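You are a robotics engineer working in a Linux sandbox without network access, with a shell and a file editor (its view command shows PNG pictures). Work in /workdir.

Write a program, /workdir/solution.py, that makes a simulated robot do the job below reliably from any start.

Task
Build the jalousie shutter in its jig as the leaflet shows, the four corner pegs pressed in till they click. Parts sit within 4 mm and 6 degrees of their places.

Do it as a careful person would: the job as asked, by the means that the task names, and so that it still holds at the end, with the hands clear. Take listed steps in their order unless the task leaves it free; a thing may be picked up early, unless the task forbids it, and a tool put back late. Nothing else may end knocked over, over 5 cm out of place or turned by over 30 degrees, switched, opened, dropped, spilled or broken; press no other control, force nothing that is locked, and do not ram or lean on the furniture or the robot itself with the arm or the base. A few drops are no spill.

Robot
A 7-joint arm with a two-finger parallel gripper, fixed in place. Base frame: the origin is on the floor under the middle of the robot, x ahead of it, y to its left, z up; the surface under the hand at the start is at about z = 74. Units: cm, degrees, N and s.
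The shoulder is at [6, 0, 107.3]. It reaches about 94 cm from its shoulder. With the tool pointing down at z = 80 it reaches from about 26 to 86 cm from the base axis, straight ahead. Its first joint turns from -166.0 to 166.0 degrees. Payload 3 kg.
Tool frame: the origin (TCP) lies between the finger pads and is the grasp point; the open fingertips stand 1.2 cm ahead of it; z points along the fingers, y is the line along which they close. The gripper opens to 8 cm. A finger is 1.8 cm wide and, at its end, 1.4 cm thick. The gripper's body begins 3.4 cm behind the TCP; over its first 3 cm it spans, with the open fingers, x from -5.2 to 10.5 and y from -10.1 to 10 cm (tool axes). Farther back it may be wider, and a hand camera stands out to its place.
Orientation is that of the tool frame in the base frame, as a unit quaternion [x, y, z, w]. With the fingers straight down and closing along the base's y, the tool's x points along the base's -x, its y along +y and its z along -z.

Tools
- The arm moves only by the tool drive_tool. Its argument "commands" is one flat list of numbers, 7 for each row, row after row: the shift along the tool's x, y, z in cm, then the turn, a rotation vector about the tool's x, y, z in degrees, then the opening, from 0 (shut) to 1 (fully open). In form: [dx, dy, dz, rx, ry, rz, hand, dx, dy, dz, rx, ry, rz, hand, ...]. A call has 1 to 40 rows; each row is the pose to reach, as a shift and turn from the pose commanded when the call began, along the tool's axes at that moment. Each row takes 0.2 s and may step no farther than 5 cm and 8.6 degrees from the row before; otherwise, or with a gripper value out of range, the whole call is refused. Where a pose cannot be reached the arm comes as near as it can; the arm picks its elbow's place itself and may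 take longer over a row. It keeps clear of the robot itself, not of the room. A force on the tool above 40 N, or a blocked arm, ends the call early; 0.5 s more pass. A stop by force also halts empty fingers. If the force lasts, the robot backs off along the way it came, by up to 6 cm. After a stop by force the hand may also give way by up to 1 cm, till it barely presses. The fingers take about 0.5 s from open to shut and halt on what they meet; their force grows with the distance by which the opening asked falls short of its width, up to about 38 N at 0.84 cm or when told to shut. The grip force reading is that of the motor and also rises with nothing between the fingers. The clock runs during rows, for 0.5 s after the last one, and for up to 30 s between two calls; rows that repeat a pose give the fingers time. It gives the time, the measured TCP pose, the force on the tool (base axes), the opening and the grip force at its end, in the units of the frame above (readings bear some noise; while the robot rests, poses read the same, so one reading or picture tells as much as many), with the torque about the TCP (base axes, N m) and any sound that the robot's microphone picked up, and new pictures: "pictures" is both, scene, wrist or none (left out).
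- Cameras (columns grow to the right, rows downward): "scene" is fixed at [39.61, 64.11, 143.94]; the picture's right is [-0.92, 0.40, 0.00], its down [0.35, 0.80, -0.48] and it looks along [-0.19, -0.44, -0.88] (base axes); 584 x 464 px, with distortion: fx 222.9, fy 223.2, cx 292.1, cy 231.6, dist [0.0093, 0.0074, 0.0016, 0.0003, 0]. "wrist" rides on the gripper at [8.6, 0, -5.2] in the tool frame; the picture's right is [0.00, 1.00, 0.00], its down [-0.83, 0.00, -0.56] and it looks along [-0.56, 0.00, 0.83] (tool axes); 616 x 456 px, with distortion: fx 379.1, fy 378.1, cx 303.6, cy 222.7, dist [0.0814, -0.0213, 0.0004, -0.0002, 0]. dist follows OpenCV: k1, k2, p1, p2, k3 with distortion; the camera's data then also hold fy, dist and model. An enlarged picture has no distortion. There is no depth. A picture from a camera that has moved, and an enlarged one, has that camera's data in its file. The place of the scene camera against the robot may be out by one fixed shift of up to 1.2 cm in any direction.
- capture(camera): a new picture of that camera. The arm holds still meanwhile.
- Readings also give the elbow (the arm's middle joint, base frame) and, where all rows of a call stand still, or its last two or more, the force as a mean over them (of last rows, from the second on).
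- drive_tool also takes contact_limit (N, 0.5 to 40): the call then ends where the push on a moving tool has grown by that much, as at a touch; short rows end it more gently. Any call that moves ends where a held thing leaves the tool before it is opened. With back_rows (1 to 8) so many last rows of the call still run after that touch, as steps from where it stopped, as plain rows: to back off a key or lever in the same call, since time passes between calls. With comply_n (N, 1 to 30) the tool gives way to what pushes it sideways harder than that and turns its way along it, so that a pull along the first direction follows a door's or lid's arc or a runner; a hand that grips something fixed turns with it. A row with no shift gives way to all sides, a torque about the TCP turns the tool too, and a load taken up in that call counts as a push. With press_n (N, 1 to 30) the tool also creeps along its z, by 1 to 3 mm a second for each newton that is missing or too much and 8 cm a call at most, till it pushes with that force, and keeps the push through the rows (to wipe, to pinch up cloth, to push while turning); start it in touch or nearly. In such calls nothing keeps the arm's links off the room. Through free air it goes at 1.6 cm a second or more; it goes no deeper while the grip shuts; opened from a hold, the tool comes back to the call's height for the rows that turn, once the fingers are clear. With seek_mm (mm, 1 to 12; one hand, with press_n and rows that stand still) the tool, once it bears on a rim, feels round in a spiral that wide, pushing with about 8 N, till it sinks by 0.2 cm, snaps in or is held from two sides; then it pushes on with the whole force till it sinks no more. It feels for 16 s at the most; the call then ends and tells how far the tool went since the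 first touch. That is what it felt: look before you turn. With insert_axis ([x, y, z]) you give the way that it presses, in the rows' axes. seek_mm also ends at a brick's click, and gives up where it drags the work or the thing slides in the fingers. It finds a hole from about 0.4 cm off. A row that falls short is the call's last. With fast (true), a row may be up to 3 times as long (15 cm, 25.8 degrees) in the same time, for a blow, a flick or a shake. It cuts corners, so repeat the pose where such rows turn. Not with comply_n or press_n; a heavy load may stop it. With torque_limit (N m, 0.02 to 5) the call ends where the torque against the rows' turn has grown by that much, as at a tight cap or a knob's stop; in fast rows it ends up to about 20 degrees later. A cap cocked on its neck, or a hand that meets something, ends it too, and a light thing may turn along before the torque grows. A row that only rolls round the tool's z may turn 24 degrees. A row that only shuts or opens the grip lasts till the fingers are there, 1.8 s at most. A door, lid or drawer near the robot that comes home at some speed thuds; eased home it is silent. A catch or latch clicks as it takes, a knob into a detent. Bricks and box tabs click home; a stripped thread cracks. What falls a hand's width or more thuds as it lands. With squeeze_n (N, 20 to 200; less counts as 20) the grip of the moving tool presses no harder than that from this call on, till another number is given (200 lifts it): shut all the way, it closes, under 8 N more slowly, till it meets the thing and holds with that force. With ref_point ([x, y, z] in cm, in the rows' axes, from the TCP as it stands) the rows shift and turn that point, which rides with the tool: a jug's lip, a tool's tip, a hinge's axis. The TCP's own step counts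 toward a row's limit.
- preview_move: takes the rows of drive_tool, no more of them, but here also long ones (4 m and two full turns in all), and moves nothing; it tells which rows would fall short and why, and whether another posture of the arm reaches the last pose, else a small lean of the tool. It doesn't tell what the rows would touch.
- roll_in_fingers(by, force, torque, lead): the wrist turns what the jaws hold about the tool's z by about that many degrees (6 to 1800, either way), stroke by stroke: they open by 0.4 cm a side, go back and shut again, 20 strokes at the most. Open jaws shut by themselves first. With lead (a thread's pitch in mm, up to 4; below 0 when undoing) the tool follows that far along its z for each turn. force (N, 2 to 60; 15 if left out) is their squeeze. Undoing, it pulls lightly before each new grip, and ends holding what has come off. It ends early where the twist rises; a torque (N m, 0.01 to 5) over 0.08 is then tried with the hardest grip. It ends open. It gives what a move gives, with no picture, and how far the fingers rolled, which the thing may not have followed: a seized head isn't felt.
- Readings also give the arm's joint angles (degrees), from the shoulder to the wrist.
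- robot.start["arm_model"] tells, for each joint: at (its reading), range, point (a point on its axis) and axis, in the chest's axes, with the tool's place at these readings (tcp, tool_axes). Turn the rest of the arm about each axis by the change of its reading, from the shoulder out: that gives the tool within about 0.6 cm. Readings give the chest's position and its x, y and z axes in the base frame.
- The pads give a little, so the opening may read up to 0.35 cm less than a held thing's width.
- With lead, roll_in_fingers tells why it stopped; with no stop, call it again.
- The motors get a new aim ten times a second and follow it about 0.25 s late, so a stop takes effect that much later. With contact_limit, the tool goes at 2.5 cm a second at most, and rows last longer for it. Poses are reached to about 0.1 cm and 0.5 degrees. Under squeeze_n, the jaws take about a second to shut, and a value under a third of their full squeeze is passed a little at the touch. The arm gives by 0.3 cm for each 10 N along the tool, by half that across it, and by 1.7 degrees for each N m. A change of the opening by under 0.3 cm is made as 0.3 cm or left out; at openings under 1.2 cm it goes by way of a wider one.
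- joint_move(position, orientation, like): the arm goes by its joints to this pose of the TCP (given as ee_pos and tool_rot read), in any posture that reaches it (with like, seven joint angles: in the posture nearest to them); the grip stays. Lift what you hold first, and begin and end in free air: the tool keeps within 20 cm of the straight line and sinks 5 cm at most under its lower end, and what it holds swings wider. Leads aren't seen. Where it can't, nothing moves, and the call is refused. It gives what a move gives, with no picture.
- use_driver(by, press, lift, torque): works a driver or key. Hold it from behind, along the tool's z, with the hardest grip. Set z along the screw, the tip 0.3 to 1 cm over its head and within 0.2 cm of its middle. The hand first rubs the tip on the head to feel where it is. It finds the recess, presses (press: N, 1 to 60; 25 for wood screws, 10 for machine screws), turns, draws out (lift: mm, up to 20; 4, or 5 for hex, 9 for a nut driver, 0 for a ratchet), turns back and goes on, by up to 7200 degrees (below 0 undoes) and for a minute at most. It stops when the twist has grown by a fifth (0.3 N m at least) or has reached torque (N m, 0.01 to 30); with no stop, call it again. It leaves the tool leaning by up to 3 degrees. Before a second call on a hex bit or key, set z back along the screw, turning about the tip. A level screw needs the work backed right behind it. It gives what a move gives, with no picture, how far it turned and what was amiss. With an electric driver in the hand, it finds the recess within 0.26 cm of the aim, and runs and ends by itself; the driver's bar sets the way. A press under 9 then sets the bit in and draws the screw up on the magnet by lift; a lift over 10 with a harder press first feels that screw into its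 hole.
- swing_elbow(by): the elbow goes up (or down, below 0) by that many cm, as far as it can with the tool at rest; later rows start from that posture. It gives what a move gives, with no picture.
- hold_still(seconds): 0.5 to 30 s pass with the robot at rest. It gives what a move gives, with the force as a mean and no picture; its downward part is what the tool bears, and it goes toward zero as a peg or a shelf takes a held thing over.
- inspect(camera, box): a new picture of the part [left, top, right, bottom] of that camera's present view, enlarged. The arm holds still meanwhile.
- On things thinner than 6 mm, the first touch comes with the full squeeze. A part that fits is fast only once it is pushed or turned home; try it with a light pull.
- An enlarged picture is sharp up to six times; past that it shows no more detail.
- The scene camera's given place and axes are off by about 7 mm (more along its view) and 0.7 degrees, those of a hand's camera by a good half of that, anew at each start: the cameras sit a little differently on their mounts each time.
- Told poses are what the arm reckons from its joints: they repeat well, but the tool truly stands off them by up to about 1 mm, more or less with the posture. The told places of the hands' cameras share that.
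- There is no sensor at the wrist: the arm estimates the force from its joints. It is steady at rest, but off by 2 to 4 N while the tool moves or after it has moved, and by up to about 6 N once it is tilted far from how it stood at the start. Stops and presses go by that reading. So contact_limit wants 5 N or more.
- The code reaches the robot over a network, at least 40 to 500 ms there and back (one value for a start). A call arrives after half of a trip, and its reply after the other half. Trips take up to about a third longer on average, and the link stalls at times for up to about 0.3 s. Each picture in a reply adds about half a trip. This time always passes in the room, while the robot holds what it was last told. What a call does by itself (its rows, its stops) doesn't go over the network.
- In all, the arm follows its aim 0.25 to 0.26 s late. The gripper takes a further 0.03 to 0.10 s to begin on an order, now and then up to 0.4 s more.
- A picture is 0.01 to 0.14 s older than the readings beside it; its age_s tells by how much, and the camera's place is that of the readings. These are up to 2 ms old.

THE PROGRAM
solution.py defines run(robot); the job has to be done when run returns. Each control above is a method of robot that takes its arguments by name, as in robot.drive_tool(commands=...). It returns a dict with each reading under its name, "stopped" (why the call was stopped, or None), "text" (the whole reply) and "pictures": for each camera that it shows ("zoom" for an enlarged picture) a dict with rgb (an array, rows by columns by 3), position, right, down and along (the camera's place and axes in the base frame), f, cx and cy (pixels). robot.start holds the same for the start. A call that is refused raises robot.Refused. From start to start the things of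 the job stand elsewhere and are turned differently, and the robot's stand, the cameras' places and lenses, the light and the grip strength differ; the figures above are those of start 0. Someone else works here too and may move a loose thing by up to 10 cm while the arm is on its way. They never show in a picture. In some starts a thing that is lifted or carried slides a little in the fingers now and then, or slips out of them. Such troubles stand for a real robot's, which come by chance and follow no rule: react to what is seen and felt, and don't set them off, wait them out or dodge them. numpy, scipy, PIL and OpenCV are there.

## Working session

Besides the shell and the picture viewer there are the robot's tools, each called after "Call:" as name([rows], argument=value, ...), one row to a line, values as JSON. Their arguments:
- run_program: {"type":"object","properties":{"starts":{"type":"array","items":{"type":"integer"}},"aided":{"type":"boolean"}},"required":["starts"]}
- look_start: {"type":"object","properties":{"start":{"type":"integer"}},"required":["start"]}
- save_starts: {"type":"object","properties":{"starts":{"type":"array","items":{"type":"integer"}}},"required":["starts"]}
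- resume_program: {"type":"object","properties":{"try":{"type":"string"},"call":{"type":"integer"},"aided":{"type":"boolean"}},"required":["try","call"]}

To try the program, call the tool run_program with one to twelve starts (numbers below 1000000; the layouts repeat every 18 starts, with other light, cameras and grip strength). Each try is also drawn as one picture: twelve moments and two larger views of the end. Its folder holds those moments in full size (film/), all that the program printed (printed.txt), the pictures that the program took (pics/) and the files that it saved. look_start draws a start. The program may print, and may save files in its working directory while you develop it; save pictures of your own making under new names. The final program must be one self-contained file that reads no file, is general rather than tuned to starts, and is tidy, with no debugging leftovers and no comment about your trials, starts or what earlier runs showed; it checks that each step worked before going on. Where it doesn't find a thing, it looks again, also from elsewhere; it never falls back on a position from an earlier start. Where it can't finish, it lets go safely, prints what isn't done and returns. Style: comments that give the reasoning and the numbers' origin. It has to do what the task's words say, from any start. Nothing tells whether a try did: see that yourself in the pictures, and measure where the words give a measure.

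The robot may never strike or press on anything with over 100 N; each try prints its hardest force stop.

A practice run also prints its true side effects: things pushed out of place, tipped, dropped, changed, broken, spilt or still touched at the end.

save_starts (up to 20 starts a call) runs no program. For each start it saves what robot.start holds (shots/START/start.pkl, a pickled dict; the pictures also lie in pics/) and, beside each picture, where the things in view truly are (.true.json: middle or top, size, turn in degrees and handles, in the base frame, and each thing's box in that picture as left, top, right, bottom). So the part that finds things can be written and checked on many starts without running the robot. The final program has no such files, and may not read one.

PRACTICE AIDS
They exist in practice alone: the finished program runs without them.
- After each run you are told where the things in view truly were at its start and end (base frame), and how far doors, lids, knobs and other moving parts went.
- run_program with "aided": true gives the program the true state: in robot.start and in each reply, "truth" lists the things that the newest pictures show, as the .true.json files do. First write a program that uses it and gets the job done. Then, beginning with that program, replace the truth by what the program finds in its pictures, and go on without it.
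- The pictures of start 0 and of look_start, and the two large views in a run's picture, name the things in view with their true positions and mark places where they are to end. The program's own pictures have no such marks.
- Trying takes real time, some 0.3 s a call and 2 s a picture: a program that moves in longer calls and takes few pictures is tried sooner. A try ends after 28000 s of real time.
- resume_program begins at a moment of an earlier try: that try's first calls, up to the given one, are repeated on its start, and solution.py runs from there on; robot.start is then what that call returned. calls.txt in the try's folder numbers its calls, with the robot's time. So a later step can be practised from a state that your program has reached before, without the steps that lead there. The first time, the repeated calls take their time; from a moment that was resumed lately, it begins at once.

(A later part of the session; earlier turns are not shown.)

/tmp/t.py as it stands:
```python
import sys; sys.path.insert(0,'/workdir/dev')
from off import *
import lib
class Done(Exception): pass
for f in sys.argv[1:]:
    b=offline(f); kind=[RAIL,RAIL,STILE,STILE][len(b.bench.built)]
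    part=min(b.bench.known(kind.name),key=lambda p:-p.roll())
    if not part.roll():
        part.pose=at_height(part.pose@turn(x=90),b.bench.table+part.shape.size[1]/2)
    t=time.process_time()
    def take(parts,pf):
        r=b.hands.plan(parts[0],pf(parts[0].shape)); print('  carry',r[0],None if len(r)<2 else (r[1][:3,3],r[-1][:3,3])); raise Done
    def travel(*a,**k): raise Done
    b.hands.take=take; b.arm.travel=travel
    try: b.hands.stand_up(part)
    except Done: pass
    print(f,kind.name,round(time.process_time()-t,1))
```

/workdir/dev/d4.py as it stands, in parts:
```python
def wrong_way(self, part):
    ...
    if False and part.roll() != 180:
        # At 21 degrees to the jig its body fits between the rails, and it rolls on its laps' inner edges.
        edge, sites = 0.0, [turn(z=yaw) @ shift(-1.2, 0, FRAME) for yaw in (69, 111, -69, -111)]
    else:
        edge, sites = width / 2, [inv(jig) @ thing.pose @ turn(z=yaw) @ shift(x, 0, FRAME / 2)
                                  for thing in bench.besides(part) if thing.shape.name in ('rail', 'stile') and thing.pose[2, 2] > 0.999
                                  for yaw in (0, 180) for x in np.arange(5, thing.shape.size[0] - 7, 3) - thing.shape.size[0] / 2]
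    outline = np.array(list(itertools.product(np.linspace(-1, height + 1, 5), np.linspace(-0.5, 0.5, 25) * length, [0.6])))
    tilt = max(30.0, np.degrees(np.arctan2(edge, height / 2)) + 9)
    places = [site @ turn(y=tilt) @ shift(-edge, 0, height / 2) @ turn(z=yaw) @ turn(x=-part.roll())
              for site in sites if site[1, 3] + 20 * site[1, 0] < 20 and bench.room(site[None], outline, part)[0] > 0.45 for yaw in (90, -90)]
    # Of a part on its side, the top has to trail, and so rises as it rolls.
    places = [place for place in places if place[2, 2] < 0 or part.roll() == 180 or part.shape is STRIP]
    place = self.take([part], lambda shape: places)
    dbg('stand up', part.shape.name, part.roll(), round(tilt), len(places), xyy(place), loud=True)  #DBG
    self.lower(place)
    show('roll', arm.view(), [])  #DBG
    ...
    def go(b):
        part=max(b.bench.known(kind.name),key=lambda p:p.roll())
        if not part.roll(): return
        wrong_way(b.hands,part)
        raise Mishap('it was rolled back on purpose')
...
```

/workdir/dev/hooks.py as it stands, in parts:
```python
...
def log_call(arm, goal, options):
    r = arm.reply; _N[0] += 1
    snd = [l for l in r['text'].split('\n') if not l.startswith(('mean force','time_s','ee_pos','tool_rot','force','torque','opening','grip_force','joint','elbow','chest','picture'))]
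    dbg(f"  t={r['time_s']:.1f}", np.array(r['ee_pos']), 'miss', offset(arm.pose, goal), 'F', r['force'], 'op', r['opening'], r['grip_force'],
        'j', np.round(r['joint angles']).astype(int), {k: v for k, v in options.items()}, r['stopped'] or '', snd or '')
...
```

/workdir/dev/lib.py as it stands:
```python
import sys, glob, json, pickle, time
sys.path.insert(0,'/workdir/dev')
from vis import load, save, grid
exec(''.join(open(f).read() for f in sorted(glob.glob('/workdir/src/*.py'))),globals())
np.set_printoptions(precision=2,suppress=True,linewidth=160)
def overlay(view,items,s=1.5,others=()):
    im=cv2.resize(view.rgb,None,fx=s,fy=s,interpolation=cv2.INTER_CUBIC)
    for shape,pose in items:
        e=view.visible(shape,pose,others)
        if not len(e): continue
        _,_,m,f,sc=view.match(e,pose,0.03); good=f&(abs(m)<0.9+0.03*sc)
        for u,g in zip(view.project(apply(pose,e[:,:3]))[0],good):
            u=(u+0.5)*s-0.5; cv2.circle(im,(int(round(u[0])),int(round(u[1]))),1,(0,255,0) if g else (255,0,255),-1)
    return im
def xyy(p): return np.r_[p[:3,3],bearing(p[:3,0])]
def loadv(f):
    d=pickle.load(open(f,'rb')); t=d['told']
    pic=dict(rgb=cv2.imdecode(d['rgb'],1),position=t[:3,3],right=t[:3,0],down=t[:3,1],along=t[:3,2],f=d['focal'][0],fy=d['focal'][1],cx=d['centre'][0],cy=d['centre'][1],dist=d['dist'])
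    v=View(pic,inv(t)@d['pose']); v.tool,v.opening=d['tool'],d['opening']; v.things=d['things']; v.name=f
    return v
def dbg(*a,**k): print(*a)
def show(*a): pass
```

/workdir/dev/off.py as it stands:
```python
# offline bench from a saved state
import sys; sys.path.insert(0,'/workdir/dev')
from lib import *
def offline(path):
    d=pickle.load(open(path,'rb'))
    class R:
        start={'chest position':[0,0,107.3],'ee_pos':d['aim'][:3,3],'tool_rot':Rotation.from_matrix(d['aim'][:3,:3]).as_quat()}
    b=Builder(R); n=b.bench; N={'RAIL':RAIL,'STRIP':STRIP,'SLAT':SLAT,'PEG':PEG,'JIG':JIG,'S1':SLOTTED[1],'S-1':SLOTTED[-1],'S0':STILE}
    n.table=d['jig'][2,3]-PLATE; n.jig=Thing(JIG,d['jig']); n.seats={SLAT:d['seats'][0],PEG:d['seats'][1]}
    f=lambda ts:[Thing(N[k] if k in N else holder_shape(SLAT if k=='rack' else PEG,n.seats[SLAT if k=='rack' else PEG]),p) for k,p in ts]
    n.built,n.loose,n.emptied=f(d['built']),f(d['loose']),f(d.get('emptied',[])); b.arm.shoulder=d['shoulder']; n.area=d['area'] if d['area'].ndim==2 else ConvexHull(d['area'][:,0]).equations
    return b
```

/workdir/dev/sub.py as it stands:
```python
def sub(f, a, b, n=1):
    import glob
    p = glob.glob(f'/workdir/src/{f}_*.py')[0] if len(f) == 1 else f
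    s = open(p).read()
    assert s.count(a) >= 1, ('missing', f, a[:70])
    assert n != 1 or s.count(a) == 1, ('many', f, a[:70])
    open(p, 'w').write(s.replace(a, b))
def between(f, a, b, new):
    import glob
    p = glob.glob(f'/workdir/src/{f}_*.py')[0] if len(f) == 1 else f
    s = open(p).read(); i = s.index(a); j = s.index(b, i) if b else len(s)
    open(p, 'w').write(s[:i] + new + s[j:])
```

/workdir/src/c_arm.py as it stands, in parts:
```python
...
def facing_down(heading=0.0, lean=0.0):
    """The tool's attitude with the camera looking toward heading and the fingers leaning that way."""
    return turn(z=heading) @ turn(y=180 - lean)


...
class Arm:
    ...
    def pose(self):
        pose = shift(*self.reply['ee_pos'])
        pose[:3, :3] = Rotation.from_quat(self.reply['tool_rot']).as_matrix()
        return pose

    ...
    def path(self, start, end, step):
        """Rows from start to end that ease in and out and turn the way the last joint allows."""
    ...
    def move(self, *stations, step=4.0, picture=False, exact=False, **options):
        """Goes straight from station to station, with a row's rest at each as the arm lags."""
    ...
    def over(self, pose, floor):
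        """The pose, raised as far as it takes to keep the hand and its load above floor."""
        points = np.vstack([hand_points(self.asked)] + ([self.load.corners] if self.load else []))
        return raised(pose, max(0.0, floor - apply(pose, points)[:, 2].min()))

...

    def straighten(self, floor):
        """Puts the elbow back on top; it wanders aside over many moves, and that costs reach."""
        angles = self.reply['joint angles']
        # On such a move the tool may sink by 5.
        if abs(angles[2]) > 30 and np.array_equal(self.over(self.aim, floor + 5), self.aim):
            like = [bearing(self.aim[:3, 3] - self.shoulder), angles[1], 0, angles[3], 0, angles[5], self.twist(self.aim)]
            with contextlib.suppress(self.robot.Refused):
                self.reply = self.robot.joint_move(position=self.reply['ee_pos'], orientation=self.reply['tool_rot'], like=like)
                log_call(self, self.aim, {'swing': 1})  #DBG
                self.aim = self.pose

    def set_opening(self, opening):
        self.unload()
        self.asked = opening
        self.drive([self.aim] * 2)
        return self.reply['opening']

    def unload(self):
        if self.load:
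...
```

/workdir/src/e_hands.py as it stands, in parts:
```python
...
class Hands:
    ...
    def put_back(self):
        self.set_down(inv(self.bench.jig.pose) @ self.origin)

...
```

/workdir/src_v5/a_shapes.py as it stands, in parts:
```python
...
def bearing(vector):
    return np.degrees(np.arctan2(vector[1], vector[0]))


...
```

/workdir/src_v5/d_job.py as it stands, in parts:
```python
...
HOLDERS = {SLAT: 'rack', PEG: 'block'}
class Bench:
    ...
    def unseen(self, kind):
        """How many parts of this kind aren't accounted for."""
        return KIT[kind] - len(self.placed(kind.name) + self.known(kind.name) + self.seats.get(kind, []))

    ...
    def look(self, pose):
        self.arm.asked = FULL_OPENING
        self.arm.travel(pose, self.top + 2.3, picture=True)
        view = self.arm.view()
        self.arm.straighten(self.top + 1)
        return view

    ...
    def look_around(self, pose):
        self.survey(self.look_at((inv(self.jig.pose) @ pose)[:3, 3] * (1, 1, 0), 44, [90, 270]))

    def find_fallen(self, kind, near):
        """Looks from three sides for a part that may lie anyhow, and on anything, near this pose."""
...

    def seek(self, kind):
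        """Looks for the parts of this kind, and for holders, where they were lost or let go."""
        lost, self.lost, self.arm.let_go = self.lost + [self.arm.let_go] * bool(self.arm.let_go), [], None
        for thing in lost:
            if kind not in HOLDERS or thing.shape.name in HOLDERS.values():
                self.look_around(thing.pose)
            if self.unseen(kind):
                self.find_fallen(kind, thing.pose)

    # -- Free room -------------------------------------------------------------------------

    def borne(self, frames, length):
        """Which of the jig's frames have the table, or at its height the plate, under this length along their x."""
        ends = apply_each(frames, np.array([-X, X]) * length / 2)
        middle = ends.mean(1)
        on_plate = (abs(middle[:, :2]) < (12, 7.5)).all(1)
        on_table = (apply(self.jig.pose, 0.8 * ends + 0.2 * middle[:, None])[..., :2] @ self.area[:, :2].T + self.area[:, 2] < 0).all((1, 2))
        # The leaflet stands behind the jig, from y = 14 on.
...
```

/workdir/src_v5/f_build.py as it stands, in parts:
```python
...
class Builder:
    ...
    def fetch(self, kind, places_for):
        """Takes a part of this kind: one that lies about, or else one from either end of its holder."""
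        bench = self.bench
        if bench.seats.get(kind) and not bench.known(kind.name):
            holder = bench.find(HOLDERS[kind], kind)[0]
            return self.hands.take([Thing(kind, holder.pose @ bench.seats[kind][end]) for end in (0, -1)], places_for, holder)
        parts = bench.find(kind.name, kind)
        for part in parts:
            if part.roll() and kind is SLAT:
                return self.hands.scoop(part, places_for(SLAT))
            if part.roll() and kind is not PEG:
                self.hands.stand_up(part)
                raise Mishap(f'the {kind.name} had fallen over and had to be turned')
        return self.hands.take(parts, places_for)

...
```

View /workdir/v/a.png

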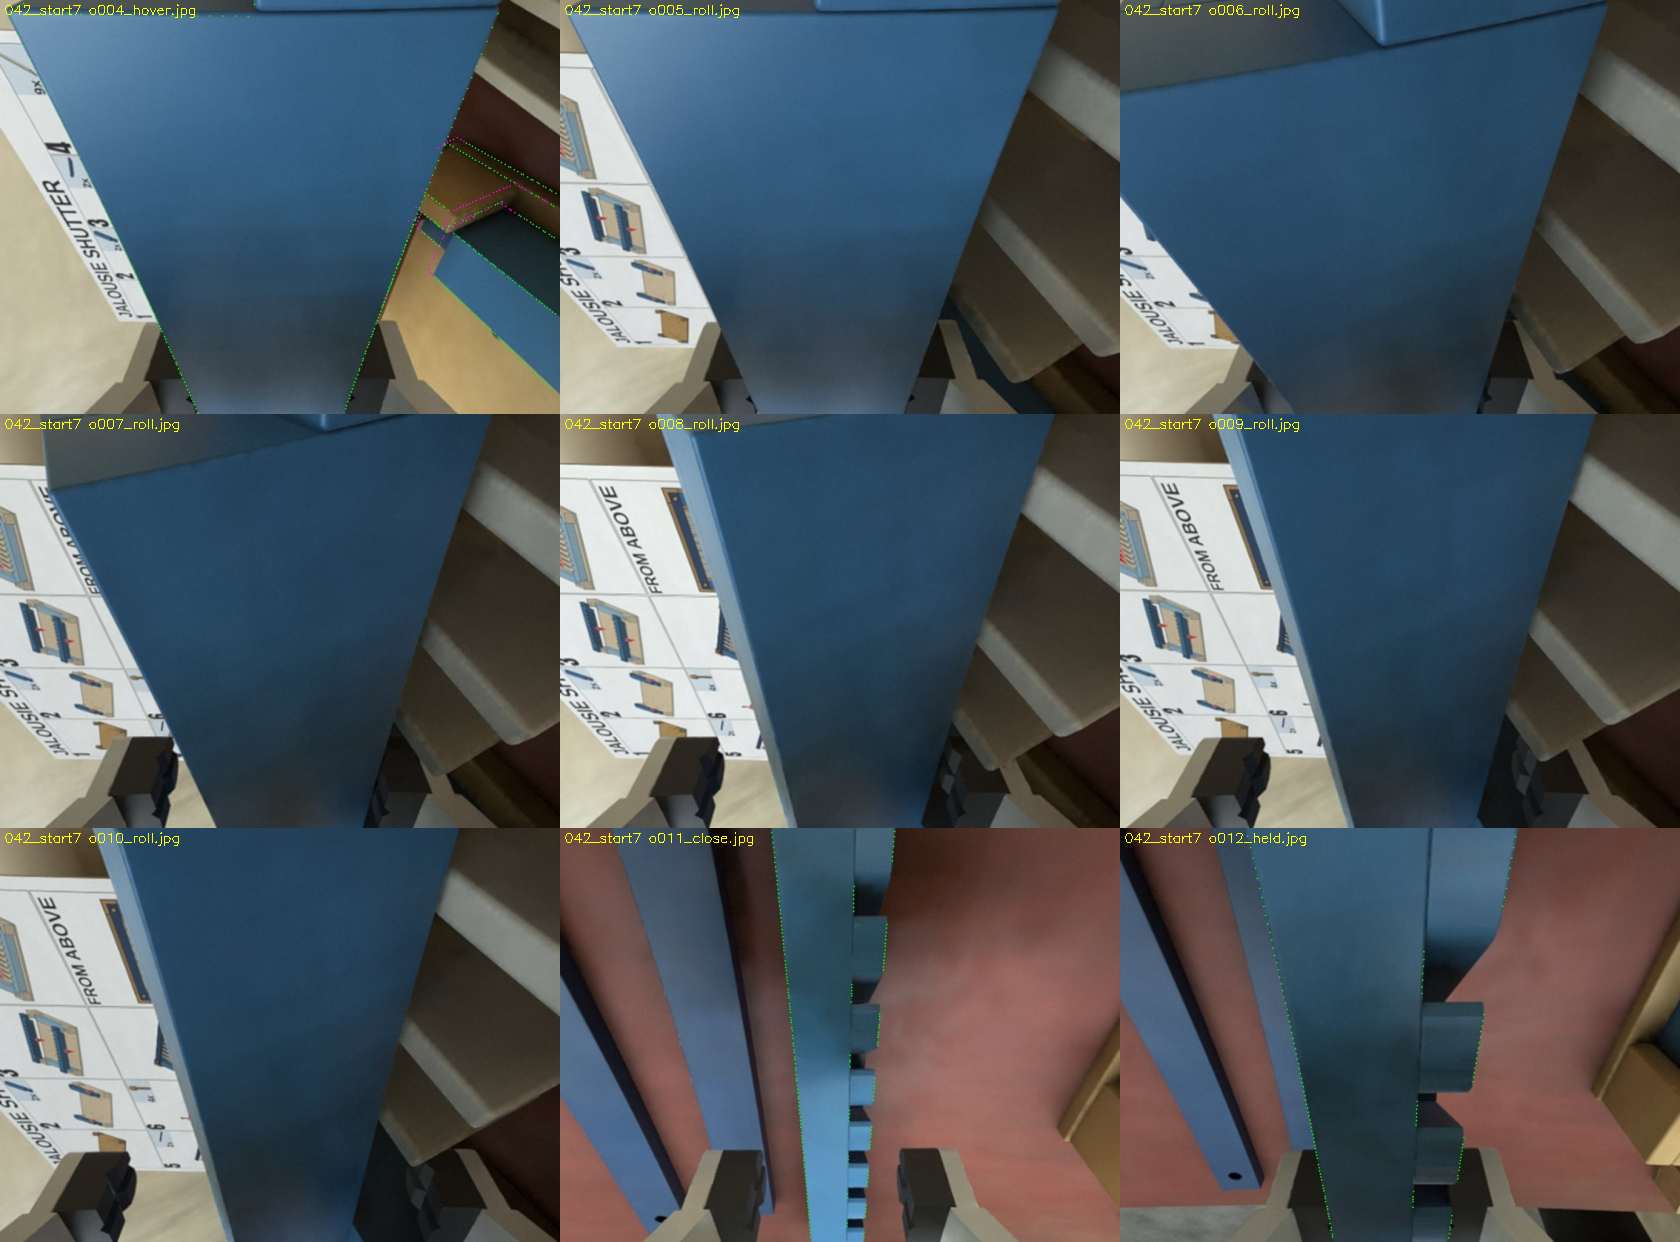

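View /workdir/runs/042_start7/film.png

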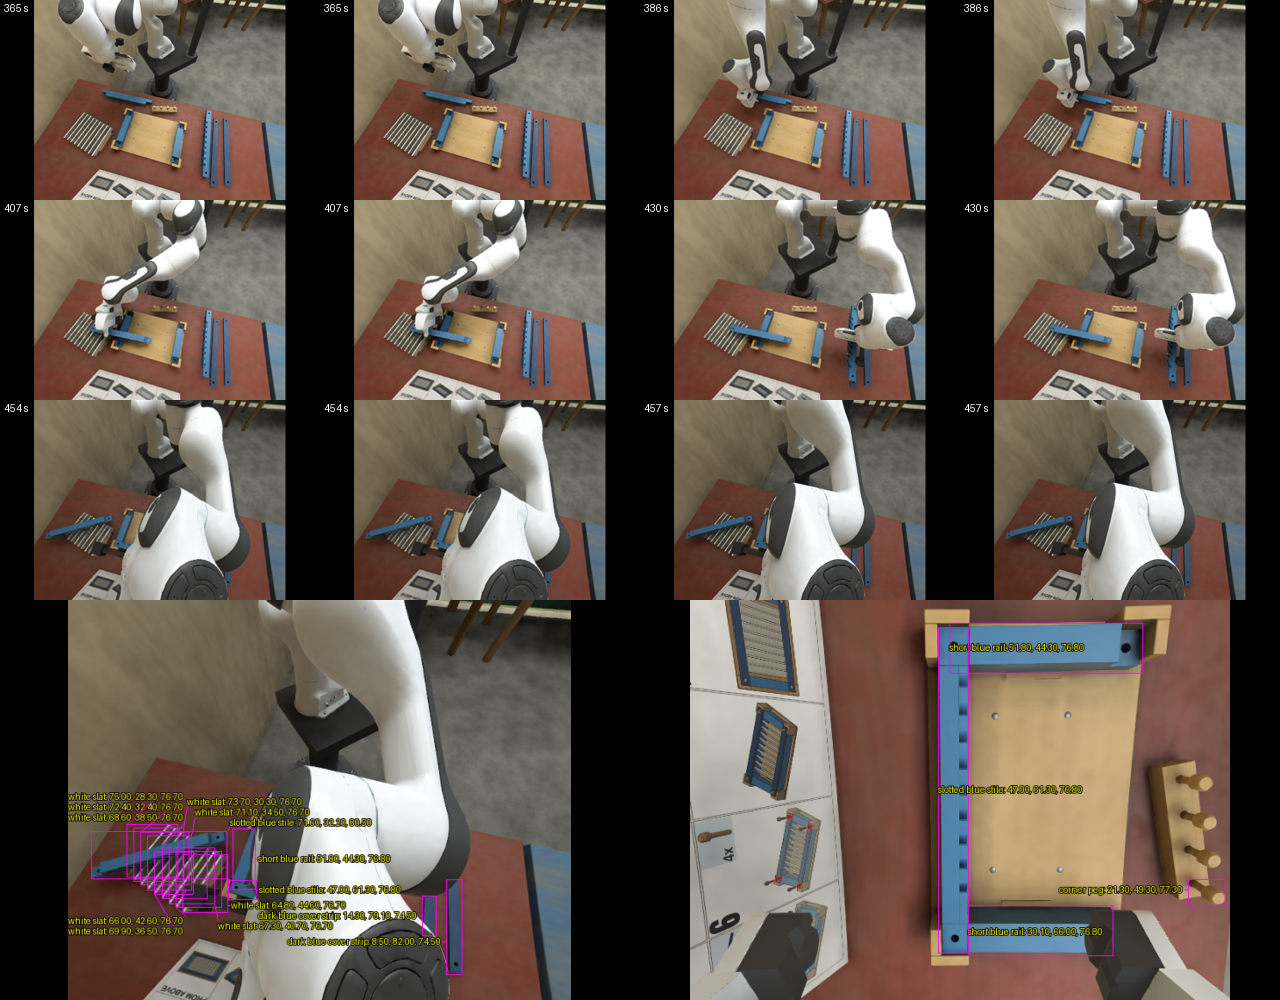

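```bash
cd /workdir && cat > /tmp/e.py <<'E'
import sys; sys.path.insert(0,'/workdir/dev')
from sub import *
between('c','    def straighten(self, floor):','    def set_opening','''    def straighten(self, floor):
        """Puts the elbow back on top; it wanders aside over many moves, and that costs reach."""
        if abs(self.reply['joint angles'][2]) < 30:
            return
        # On a move by the joints the tool may sink by 5, and the ends of its load by more.
        goal = self.over(self.aim, floor + (10 if self.load else 5))
        if goal[2, 3] > self.aim[2, 3]:
            self.move(goal)
        if goal[2, 3] < self.pose[2, 3] + 3:
            angles, twist = self.reply['joint angles'], np.clip(self.twist(goal), -170, 80)
            like = [bearing(goal[:3, 3] - self.shoulder), 20, 0, angles[3], 0, 60, twist]
            with contextlib.suppress(self.robot.Refused):
                self.reply = self.robot.joint_move(position=goal[:3, 3].tolist(), like=like,
                                                   orientation=Rotation.from_matrix(facing_down(like[0] - twist)[:3, :3]).as_quat().tolist())
                log_call(self, self.aim, {'swing': 1})  #DBG
                self.aim = self.pose

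''')
between('d','    def seek(self, kind):','    # -- Free room','''    def seek(self, kind):
        """Looks for the parts of this kind, and for holders, where they were lost or let go."""
        self.lost += [self.arm.let_go] * bool(self.arm.let_go)
        self.arm.let_go = None
        while self.lost:
            thing = self.lost[-1]
            if kind not in HOLDERS or thing.shape.name in HOLDERS.values():
                self.look_around(thing.pose)
            if self.unseen(kind):
                self.find_fallen(kind, thing.pose)
            self.lost.pop()

''')
sub('f','''        bench = self.bench
        if self.arm.load:
            self.hands.put_back()
        bench.seek(kind)''','''        bench = self.bench
        self.arm.straighten(bench.top)
        if self.arm.load:
            self.hands.put_back()
        bench.seek(kind)''')
sub('d','self.arm.straighten(self.top + 1)','self.arm.straighten(self.top)')
sub('e','height / 2)) + 9)','height / 2)) + 7)')
E
python3 /tmp/e.py; sed -i 's/part.pose=at_height(part.pose@turn(x=90),b.bench.table+part.shape.size\[1\]\/2)/part.pose=at_height(part.pose@turn(x=ROLL),b.bench.table+part.shape.size[1+(ROLL==180)]\/2)/; s/^for f in sys.argv\[1:\]:/ROLL=int(sys.argv[1])\nfor f in sys.argv[2:]:/; s/    part=min(b.bench.known/    if not b.bench.known(kind.name): continue\n    part=min(b.bench.known/' /tmp/t.py
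for r in 90 180; do timeout 280 python3 /tmp/t.py $r runs/021_start*/state0[0-3].pkl runs/023_start{6,8,11}/state0[0-3].pkl 2>&1 | paste - - | sed 's/array//g; s/runs.//' | cut -c1-140; echo; done
```

```text
  carry 5.158387879795893 (([-4.5,  0.9, -0. ]), ([ 28.35, -18.13,   5.32]))	021_start1/state00.pkl rail 0.5
  carry 10.467289494790222 (([-4.5,  0.9, -0. ]), ([-29.14, -14.29,   5.33]))	021_start1/state01.pkl rail 2.0
  carry 2.070226684671623 (([ 0. ,  0.6, -0. ]), ([0.18, 0.47, 5.01]))	021_start1/state02.pkl stile 0.1
  carry 2.5390965899255624 (([ 0. ,  0.6, -0. ]), ([-0.18, -0.47,  5.01]))	021_start1/state03.pkl stile 0.1
  carry 4.583399979284514 (([4.5, 0.9, 0. ]), ([ 31.41, -18.82,   5.3 ]))	021_start3/state00.pkl rail 0.3
  carry 4.395027828504833 (([4.5, 0.9, 0. ]), ([ 40.76, -13.11,   5.35]))	021_start3/state01.pkl rail 0.2
  carry 9.650482806524906 (([-4.5,  0.9, -0. ]), ([-30.08,   0.63,   5.33]))	021_start3/state02.pkl rail 1.5
  carry 9.309073762413515 (([-4.5,  0.9, -0. ]), ([-30.08,   0.63,   5.33]))	021_start3/state03.pkl rail 1.5
  carry 19.70362406561143 (([-3.5 ,  1.66, -0.  ]), ([-30.03, -10.04,   5.34]))	021_start4/state00.pkl rail 5.4
  carry 9.023377484003353 (([5.5 , 1.01, 0.  ]), ([-15.38,  -4.77,   6.33]))	021_start4/state01.pkl rail 1.5
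  carry 2.6641349788433284 (([ 0. ,  0.6, -0. ]), ([-0.18, -0.47,  5.01]))	021_start4/state02.pkl stile 0.1
  carry 2.6641349788433284 (([ 0. ,  0.6, -0. ]), ([-0.18, -0.47,  5.01]))	021_start4/state03.pkl stile 0.1
  carry 15.044031801883422 (([-3.5 ,  0.96, -0.  ]), ([-28.94,  -9.74,   5.39]))	021_start5/state00.pkl rail 3.4
  carry 14.207314770321606 (([-4.5,  0.9, -0. ]), ([-15.38,   4.64,   6.33]))	021_start5/state01.pkl rail 3.1
  carry 18.156203017029593 (([-9. ,  1.3, -0. ]), ([ 0.18, -0.47,  5.01]))	021_start5/state02.pkl stile 0.9
  carry 2.540904995589312 (([ 0. ,  0.6, -0. ]), ([-0.18, -0.47,  5.01]))	021_start5/state03.pkl stile 0.1
  carry 6.915044134148319 (([-4.5,  0.9, -0. ]), ([ 33.36, -17.86,   5.28]))	023_start6/state00.pkl rail 1.0
  carry 14.176997099947776 (([-4.5,  0.9, -0. ]), ([-15.37,   4.68,   6.33]))	023_start6/state01.pkl rail 3.8
  carry 8.145318173919003 (([ 0. ,  0.6, -0. ]), ([0.18, 0.47, 5.01]))	023_start6/state02.pkl stile 0.2
  carry 2.5903346815988577 (([ 0. ,  0.6, -0. ]), ([-0.18, -0.47,  5.01]))	023_start6/state03.pkl stile 0.1
  carry 4.423048181945547 (([4.5, 0.9, 0. ]), ([ 33.12, -19.62,   5.28]))	023_start8/state00.pkl rail 0.3
  carry 9.865478924648126 (([-4.5 ,  0.96, -0.  ]), ([-30.61,   7.59,   5.31]))	023_start8/state01.pkl rail 1.7
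  carry 2.104928351468658 (([ 0. ,  0.6, -0. ]), ([0.18, 0.47, 5.01]))	023_start8/state02.pkl stile 0.1
  carry 2.5027502505996138 (([ 0. ,  0.6, -0. ]), ([-0.18, -0.47,  5.01]))	023_start8/state03.pkl stile 0.1
  carry 16.457910061412427 (([-3.5 ,  0.96, -0.  ]), ([-22.76, -14.47,   5.31]))	023_start11/state00.pkl rail 4.9
  carry 14.009065808662413 (([-4.5,  0.9, -0. ]), ([-15.34,   4.69,   6.33]))	023_start11/state01.pkl rail 3.9
  carry 14.003391683838547 (([-4.5,  0.9, -0. ]), ([-15.34,   4.69,   6.33]))	023_start11/state02.pkl rail 3.8
  carry 2.036520650030716 (([ 0. ,  0.6, -0. ]), ([0.18, 0.47, 5.01]))	023_start11/state03.pkl stile 0.1

  carry 2.999805754503557 (([-3.5, -0. , -1.1]), ([ 30.93, -18.58,   5.32]))	021_start1/state00.pkl rail 0.2
  carry 8.396696059238838 (([-3.5, -0. , -1.1]), ([-29.14, -14.29,   5.33]))	021_start1/state01.pkl rail 1.8
  carry 8.911951661557604 (([-7. , -0. , -1.1]), ([-15.39,  -4.74,   6.14]))	021_start1/state02.pkl stile 2.3
  carry 7.733195430478229 (([-5. , -0. , -1.1]), ([ 3.25, -8.62,  6.14]))	021_start1/state03.pkl stile 2.4
  carry 3.056631069177923 (([-3.5, -0. , -1.1]), ([ 31.41, -18.82,   5.3 ]))	021_start3/state00.pkl rail 0.2
  carry 3.3393304920684934 (([ 3.5,  0. , -1.1]), ([ 40.76, -13.11,   5.35]))	021_start3/state01.pkl rail 0.2
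  carry 7.50720322329153 (([-3.5, -0. , -1.1]), ([-30.29,  -8.37,   5.32]))	021_start3/state02.pkl rail 1.3
  carry 7.163570625873133 (([-3.5, -0. , -1.1]), ([-30.29,  -8.37,   5.32]))	021_start3/state03.pkl rail 1.2
  carry 9.641871209563934 (([ 3.5,  0. , -1.1]), ([-30.03, -10.04,   5.34]))	021_start4/state00.pkl rail 2.5
  carry 4.31937500969892 (([-4.5, -0. , -1.1]), ([-15.38,  -4.77,   6.33]))	021_start4/state01.pkl rail 0.4
  carry 7.885776797236446 (([-5. , -0. , -1.1]), ([-15.38,  -4.79,   6.14]))	021_start4/state02.pkl stile 1.8
  carry 7.699821729476907 (([-5. , -0. , -1.1]), ([-11.77,  -8.68,   6.14]))	021_start4/state03.pkl stile 2.0
  carry 8.596754510704086 (([-2.5 , -0.  , -1.16]), ([-28.94,  -9.74,   5.39]))	021_start5/state00.pkl rail 1.4
  carry 8.712986295219537 (([-3.5 , -0.  , -1.34]), ([-15.38,  -4.73,   6.33]))	021_start5/state01.pkl rail 1.7
  carry 8.911551251317094 (([-7. , -0. , -1.1]), ([-15.38,  -4.76,   6.14]))	021_start5/state02.pkl stile 1.8
  carry 7.68098553122931 (([-5. , -0. , -1.1]), ([-11.77,  -8.64,   6.14]))	021_start5/state03.pkl stile 1.9
  carry 2.514907786543896 (([-3.5, -0. , -1.1]), ([ 35.95, -17.47,   5.28]))	023_start6/state00.pkl rail 0.1
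  carry 8.77890762279105 (([-3.5 , -0.  , -1.34]), ([-15.37,  -4.7 ,   6.33]))	023_start6/state01.pkl rail 1.8
  carry 8.855048164566504 (([-7. , -0. , -1.1]), ([-15.37,  -4.72,   6.14]))	023_start6/state02.pkl stile 1.7
  carry 7.62188617122915 (([-5. , -0. , -1.1]), ([-11.75,  -8.61,   6.14]))	023_start6/state03.pkl stile 2.4
  carry 3.2034365152890865 (([-3.5, -0. , -1.1]), ([ 33.12, -19.62,   5.28]))	023_start8/state00.pkl rail 0.2
  carry 4.166275797439881 (([-3.5 , -0.  , -1.16]), ([-30.87, -15.79,   5.32]))	023_start8/state01.pkl rail 0.3
  carry 8.951430411128172 (([-7. , -0. , -1.1]), ([-15.39,  -4.73,   6.14]))	023_start8/state02.pkl stile 2.2
  carry 7.768614270291384 (([-5. , -0. , -1.1]), ([ 3.21, -8.58,  6.14]))	023_start8/state03.pkl stile 2.6
  carry 8.635201167549162 (([-3.5, -0. , -1.1]), ([-30.14, -10.14,   5.34]))	023_start11/state00.pkl rail 2.0
  carry 8.635201167549162 (([-3.5, -0. , -1.1]), ([-30.14, -10.14,   5.34]))	023_start11/state01.pkl rail 2.1
  carry 8.629475809660471 (([-3.5, -0. , -1.1]), ([-30.14, -10.14,   5.34]))	023_start11/state02.pkl rail 2.0
  carry 8.869191491009483 (([-7. , -0. , -1.1]), ([-15.34,  -4.71,   6.14]))	023_start11/state03.pkl stile 1.4
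```

```bash
cd /workdir && wc -l src/*.py && cat src/c_arm.py
```

```text
  285 src/a_shapes.py
  431 src/b_vision.py
  211 src/c_arm.py
  217 src/d_job.py
  341 src/e_hands.py
  340 src/f_build.py
 1825 total
# ---------------------------------------------------------------------------------------------
# The arm
# ---------------------------------------------------------------------------------------------

FULL_OPENING = 8.0
FINGERTIP = 1.2                          # ahead of the TCP
CAMERA = shift(8.6, 0.0, -5.2) @ turn(y=-34.37) @ turn(z=90)     # as given, in the tool's frame


def facing_down(heading=0.0, lean=0.0):
    """The tool's attitude with the camera looking toward heading and the fingers leaning that way."""
    return turn(z=heading) @ turn(y=180 - lean)


def tilt_and_heading(pose):
    """Splits the tool's attitude into a turn about the vertical and then a tilt about a level axis."""
    axis = np.cross(-Z, pose[:3, 2])
    tilt = axis / (norm(axis) + 1e-12) * np.degrees(np.arctan2(norm(axis), -pose[2, 2]))
    return tilt, bearing(-(turn(*-tilt) @ pose)[:3, 0])


def hand_points(opening):
    """Points on the fingers and on the underside of the hand, in the tool's frame."""
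    # A finger is 1.4 thick at its end, 1.8 at the top of its pad, and flares to 2.6.
    backs = [(np.interp(-z, (-1.2, 0.8, 2.4), (1.4, 1.8, 2.6)), z) for z in np.linspace(1.2, -2.4, 10)]
    fingers = [(x, side * (opening / 2 + y), z) for x in (-0.9, 0, 0.9) for side in (-1, 1)
               for y, z in ((0, 1.2), (0.7, 1.2), *backs)]
    body = [(x, y, -3.45) for x in (-2, 0, 2) for y in np.linspace(-9.4, 9.4, 39)]
    corners = [(x, y, z) for x in (-2, 0, 2) for y in (-10.1, 10.1) for z in np.arange(-4.3, -9, -0.5)]
    brackets = [(x, y, z) for x, z in ((-5.2, -4.4), (9.9, -4.9)) for y in np.linspace(-3, 3, 7)]
    return np.array(fingers + body + corners + brackets)


def clearance(tool, opening, things):
    """How near the hand comes to any of the things."""
    points = apply(tool, hand_points(opening))
    return min(thing.distance(points).min() for thing in things)


def way_out(tool):
    """The steepest way up that stays between the pads."""
    way = Z - tool[2, 1] * tool[:3, 1]
    return way / norm(way)


class Mishap(Exception):
    """A step went wrong and may be tried again."""


class Arm:
    def __init__(self, robot):
        self.robot, self.reply = robot, robot.start
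        self.shoulder = np.add(robot.start['chest position'], (6.0, 0.0, 0.0))
        self.aim, self.asked = self.pose, FULL_OPENING
        self.load = None                 # the held part, in the tool's frame
        self.let_go = None               # the part that last left the fingers, where it did so
        self.mount = np.eye(4)           # the hand camera's true pose against its told one
        self.camera_shifts = []

    @property
    def pose(self):
        pose = shift(*self.reply['ee_pos'])
        pose[:3, :3] = Rotation.from_quat(self.reply['tool_rot']).as_matrix()
        return pose

    def twist(self, pose):
        """About what the last joint reads at this pose; its range is -209 to 119."""
        return wrap(bearing(pose[:3, 3] - self.shoulder) - tilt_and_heading(pose)[1], -225)

    def strain(self, pose):
        """Grows as the wrist nears its limits at this pose, with the elbow on top; endless out of reach."""
        # By the arm's model the last joint lies 20.7 behind the TCP and 8.8 beside the wrist's centre, which is
        # easily held from 28 to 69.5 from the shoulder. The elbow is 32.7 from the one and 39.3 from the other.
        flange = pose[:3, 3] - 20.7 * pose[:3, 2] - self.shoulder
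        out, up = norm(flange[:2]) - 8.8, flange[2]
        stretch = np.hypot(out, up)
        if not (28 < stretch < 69.5 and -190 < self.twist(pose) < 106):
            return np.inf
        pitch = np.degrees(np.arctan2(out, up) + np.arccos((stretch ** 2 + 39.3 ** 2 - 32.7 ** 2) / (2 * 39.3 * stretch))) + 12
        hand = (turn(y=-pitch) @ turn(z=-bearing(flange)) @ pose)[:3, :3]        # against the forearm, which is z
        fifth, sixth = bearing(hand[:, 2]), np.degrees(np.arccos(hand[2, 2]))
        seventh = wrap(bearing(-hand[2] * (1, -1, 0)), self.twist(pose) - 180)
        # A straight wrist flips over at the least sideways move.
        return abs(seventh + 30) / 60 + max(0, abs(seventh + 42) - 148, abs(fifth) - 90, 3 * (10 - sixth)) / 6

    def reaches(self, pose):
        return self.strain(pose) < 8

    def drive(self, poses, **options):
        """Runs through the poses, one a row. Tells whether it got there without a stop."""
        rows = [np.r_[offset(self.aim, pose), self.asked / FULL_OPENING] for pose in poses]
        try:
            self.reply = self.robot.drive_tool(commands=np.ravel(rows).tolist(), **options)
        except self.robot.Refused as refusal:
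            raise Mishap(f'the arm refused a move ({refusal})') from refusal
        log_call(self, poses[-1], options)  #DBG
        # Rows count from the commanded pose, which isn't told. It is tracked, and pulled toward the
        # noisier reading a little at a time; after a stop only the reading is left.
        miss = offset(poses[-1], self.pose)
        followed = not self.reply['stopped'] and norm(miss[:3]) < 0.2 and norm(miss[3:]) < 0.8
        self.aim = poses[-1] @ from_six(0.3 * miss) if followed else self.pose
        if self.load and (self.reply['opening'] < 0.15 or 'left the tool' in (self.reply['stopped'] or '')):
            self.unload()
            raise Mishap(f'a {self.let_go.shape.name} slipped out of the fingers')
        return not self.reply['stopped'] and norm(miss[:3]) < 1.0 and norm(miss[3:]) < 2.0

    def path(self, start, end, step):
        """Rows from start to end that ease in and out and turn the way the last joint allows."""
        first, last = (np.r_[tilt_and_heading(pose)[0], bearing(pose[:3, 3] - self.shoulder) - self.twist(pose)]
                       for pose in (start, end))
        count = int(1.3 * max(norm(end[:3, 3] - start[:3, 3]) / step, norm(last - first) / 7.5)) + 1
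        poses = []
        for k in range(1, count + 1):
            share = k / count - 0.3 * np.sin(2 * np.pi * k / count) / (2 * np.pi)
            attitude = first + share * (last - first)
            pose = turn(*attitude[:3]) @ facing_down(attitude[3])
            pose[:3, 3] = start[:3, 3] + share * (end[:3, 3] - start[:3, 3])
            poses.append(pose)
        return poses

    def move(self, *stations, step=4.0, picture=False, exact=False, **options):
        """Goes straight from station to station, with a row's rest at each as the arm lags."""
        poses = []
        for start, end in zip((self.aim, *stations), stations):
            poses += self.path(start, end, step) + [end]
        if exact:
            # The arm drops the last 0.7 mm and 0.35 degrees of a move that fades out, so end briskly.
            poses[-1:] = [raised(stations[-1], 0.3) @ turn(z=1.5)] * 2 + [stations[-1]] * 2
        if picture:
            poses.append(stations[-1])
        while poses:
            # A call holds 40 rows, and its turns are only unambiguous up to half a turn.
            count = next((k for k, pose in enumerate(poses[:40]) if norm(offset(self.aim, pose)[3:]) > 160), 40)
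            rows, poses = poses[:count], poses[count:]
            if not self.drive(rows, **options, **({'pictures': 'wrist'} if picture and not poses else {})):
                return False
        return True

    def over(self, pose, floor):
        """The pose, raised as far as it takes to keep the hand and its load above floor."""
        points = np.vstack([hand_points(self.asked)] + ([self.load.corners] if self.load else []))
        return raised(pose, max(0.0, floor - apply(pose, points)[:, 2].min()))

    def travel(self, goal, floor, *vias, **options):
        """Goes to the goal by way of the vias, keeping above floor except for straight up and down."""
        stations = [self.over(pose, floor) for pose in (self.aim, *vias, goal)]
        up, down = (station[2, 3] > pose[2, 3] + 0.1 for station, pose in ((stations[0], self.aim), (stations[-1], goal)))
        if not self.move(*stations[1 - up:len(stations) - 1 + down], goal, **options):
            raise Mishap('the arm did not get to where it was sent')

    def feel(self, goal, limit=8.0):
        """Creeps to the goal till something is touched. Gives how far short of it the tool stands."""
        way = goal[:3, 3] - self.aim[:3, 3]
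        short = np.inf
        # The force reading wanders by 2 to 4 while the arm moves, so a touch counts once it comes again.
        for _ in range(3):
            arrived = self.move(goal, step=0.5, contact_limit=limit)
            before, short = short, (goal[:3, 3] - self.pose[:3, 3]) @ way / norm(way)
            if arrived or not 0.15 < short < before - 0.15:
                break
        return short

    def straighten(self, floor):
        """Puts the elbow back on top; it wanders aside over many moves, and that costs reach."""
        if abs(self.reply['joint angles'][2]) < 30:
            return
        # On a move by the joints the tool may sink by 5, and the ends of its load by more.
        goal = self.over(self.aim, floor + (10 if self.load else 5))
        if goal[2, 3] > self.aim[2, 3]:
            self.move(goal)
        if goal[2, 3] < self.pose[2, 3] + 3:
            angles, twist = self.reply['joint angles'], np.clip(self.twist(goal), -170, 80)
            like = [bearing(goal[:3, 3] - self.shoulder), 20, 0, angles[3], 0, 60, twist]
            with contextlib.suppress(self.robot.Refused):
                self.reply = self.robot.joint_move(position=goal[:3, 3].tolist(), like=like,
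                                                   orientation=Rotation.from_matrix(facing_down(like[0] - twist)[:3, :3]).as_quat().tolist())
                log_call(self, self.aim, {'swing': 1})  #DBG
                self.aim = self.pose

    def set_opening(self, opening):
        self.unload()
        self.asked = opening
        self.drive([self.aim] * 2)
        return self.reply['opening']

    def unload(self):
        if self.load:
            self.load, self.let_go = None, Thing(self.load.shape, self.pose @ self.load.pose)

    def withdraw(self, distance, **options):
        self.move(shift(*(distance * way_out(self.aim))) @ self.aim, step=1.5, **options)

    def press(self, poses, force, way=-Z, **options):
        """Runs through the poses while it bears this way with this force."""
        self.drive(poses, press_n=force, insert_axis=(way @ self.aim[:3, :3]).tolist(), **options)

    def view(self):
        """The hand camera's picture of this moment."""
        pictures = self.reply.get('pictures') or {}
        if 'wrist' not in pictures:
            pictures = self.robot.capture(camera='wrist')['pictures']
        picture = pictures['wrist']
        # The camera's told place is steadier than the tool's reading, but has one shift against it.
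        self.camera_shifts.append(picture['position'] - (self.pose @ CAMERA)[:3, 3])
        view = View({**picture, 'position': picture['position'] - np.median(self.camera_shifts, axis=0)}, self.mount)
        view.tool, view.opening = view.told @ inv(CAMERA), self.reply['opening']
        if norm(self.aim - view.tool) < 0.2:
            self.aim = self.aim @ from_six(0.6 * offset(self.aim, view.tool))
        return view
```

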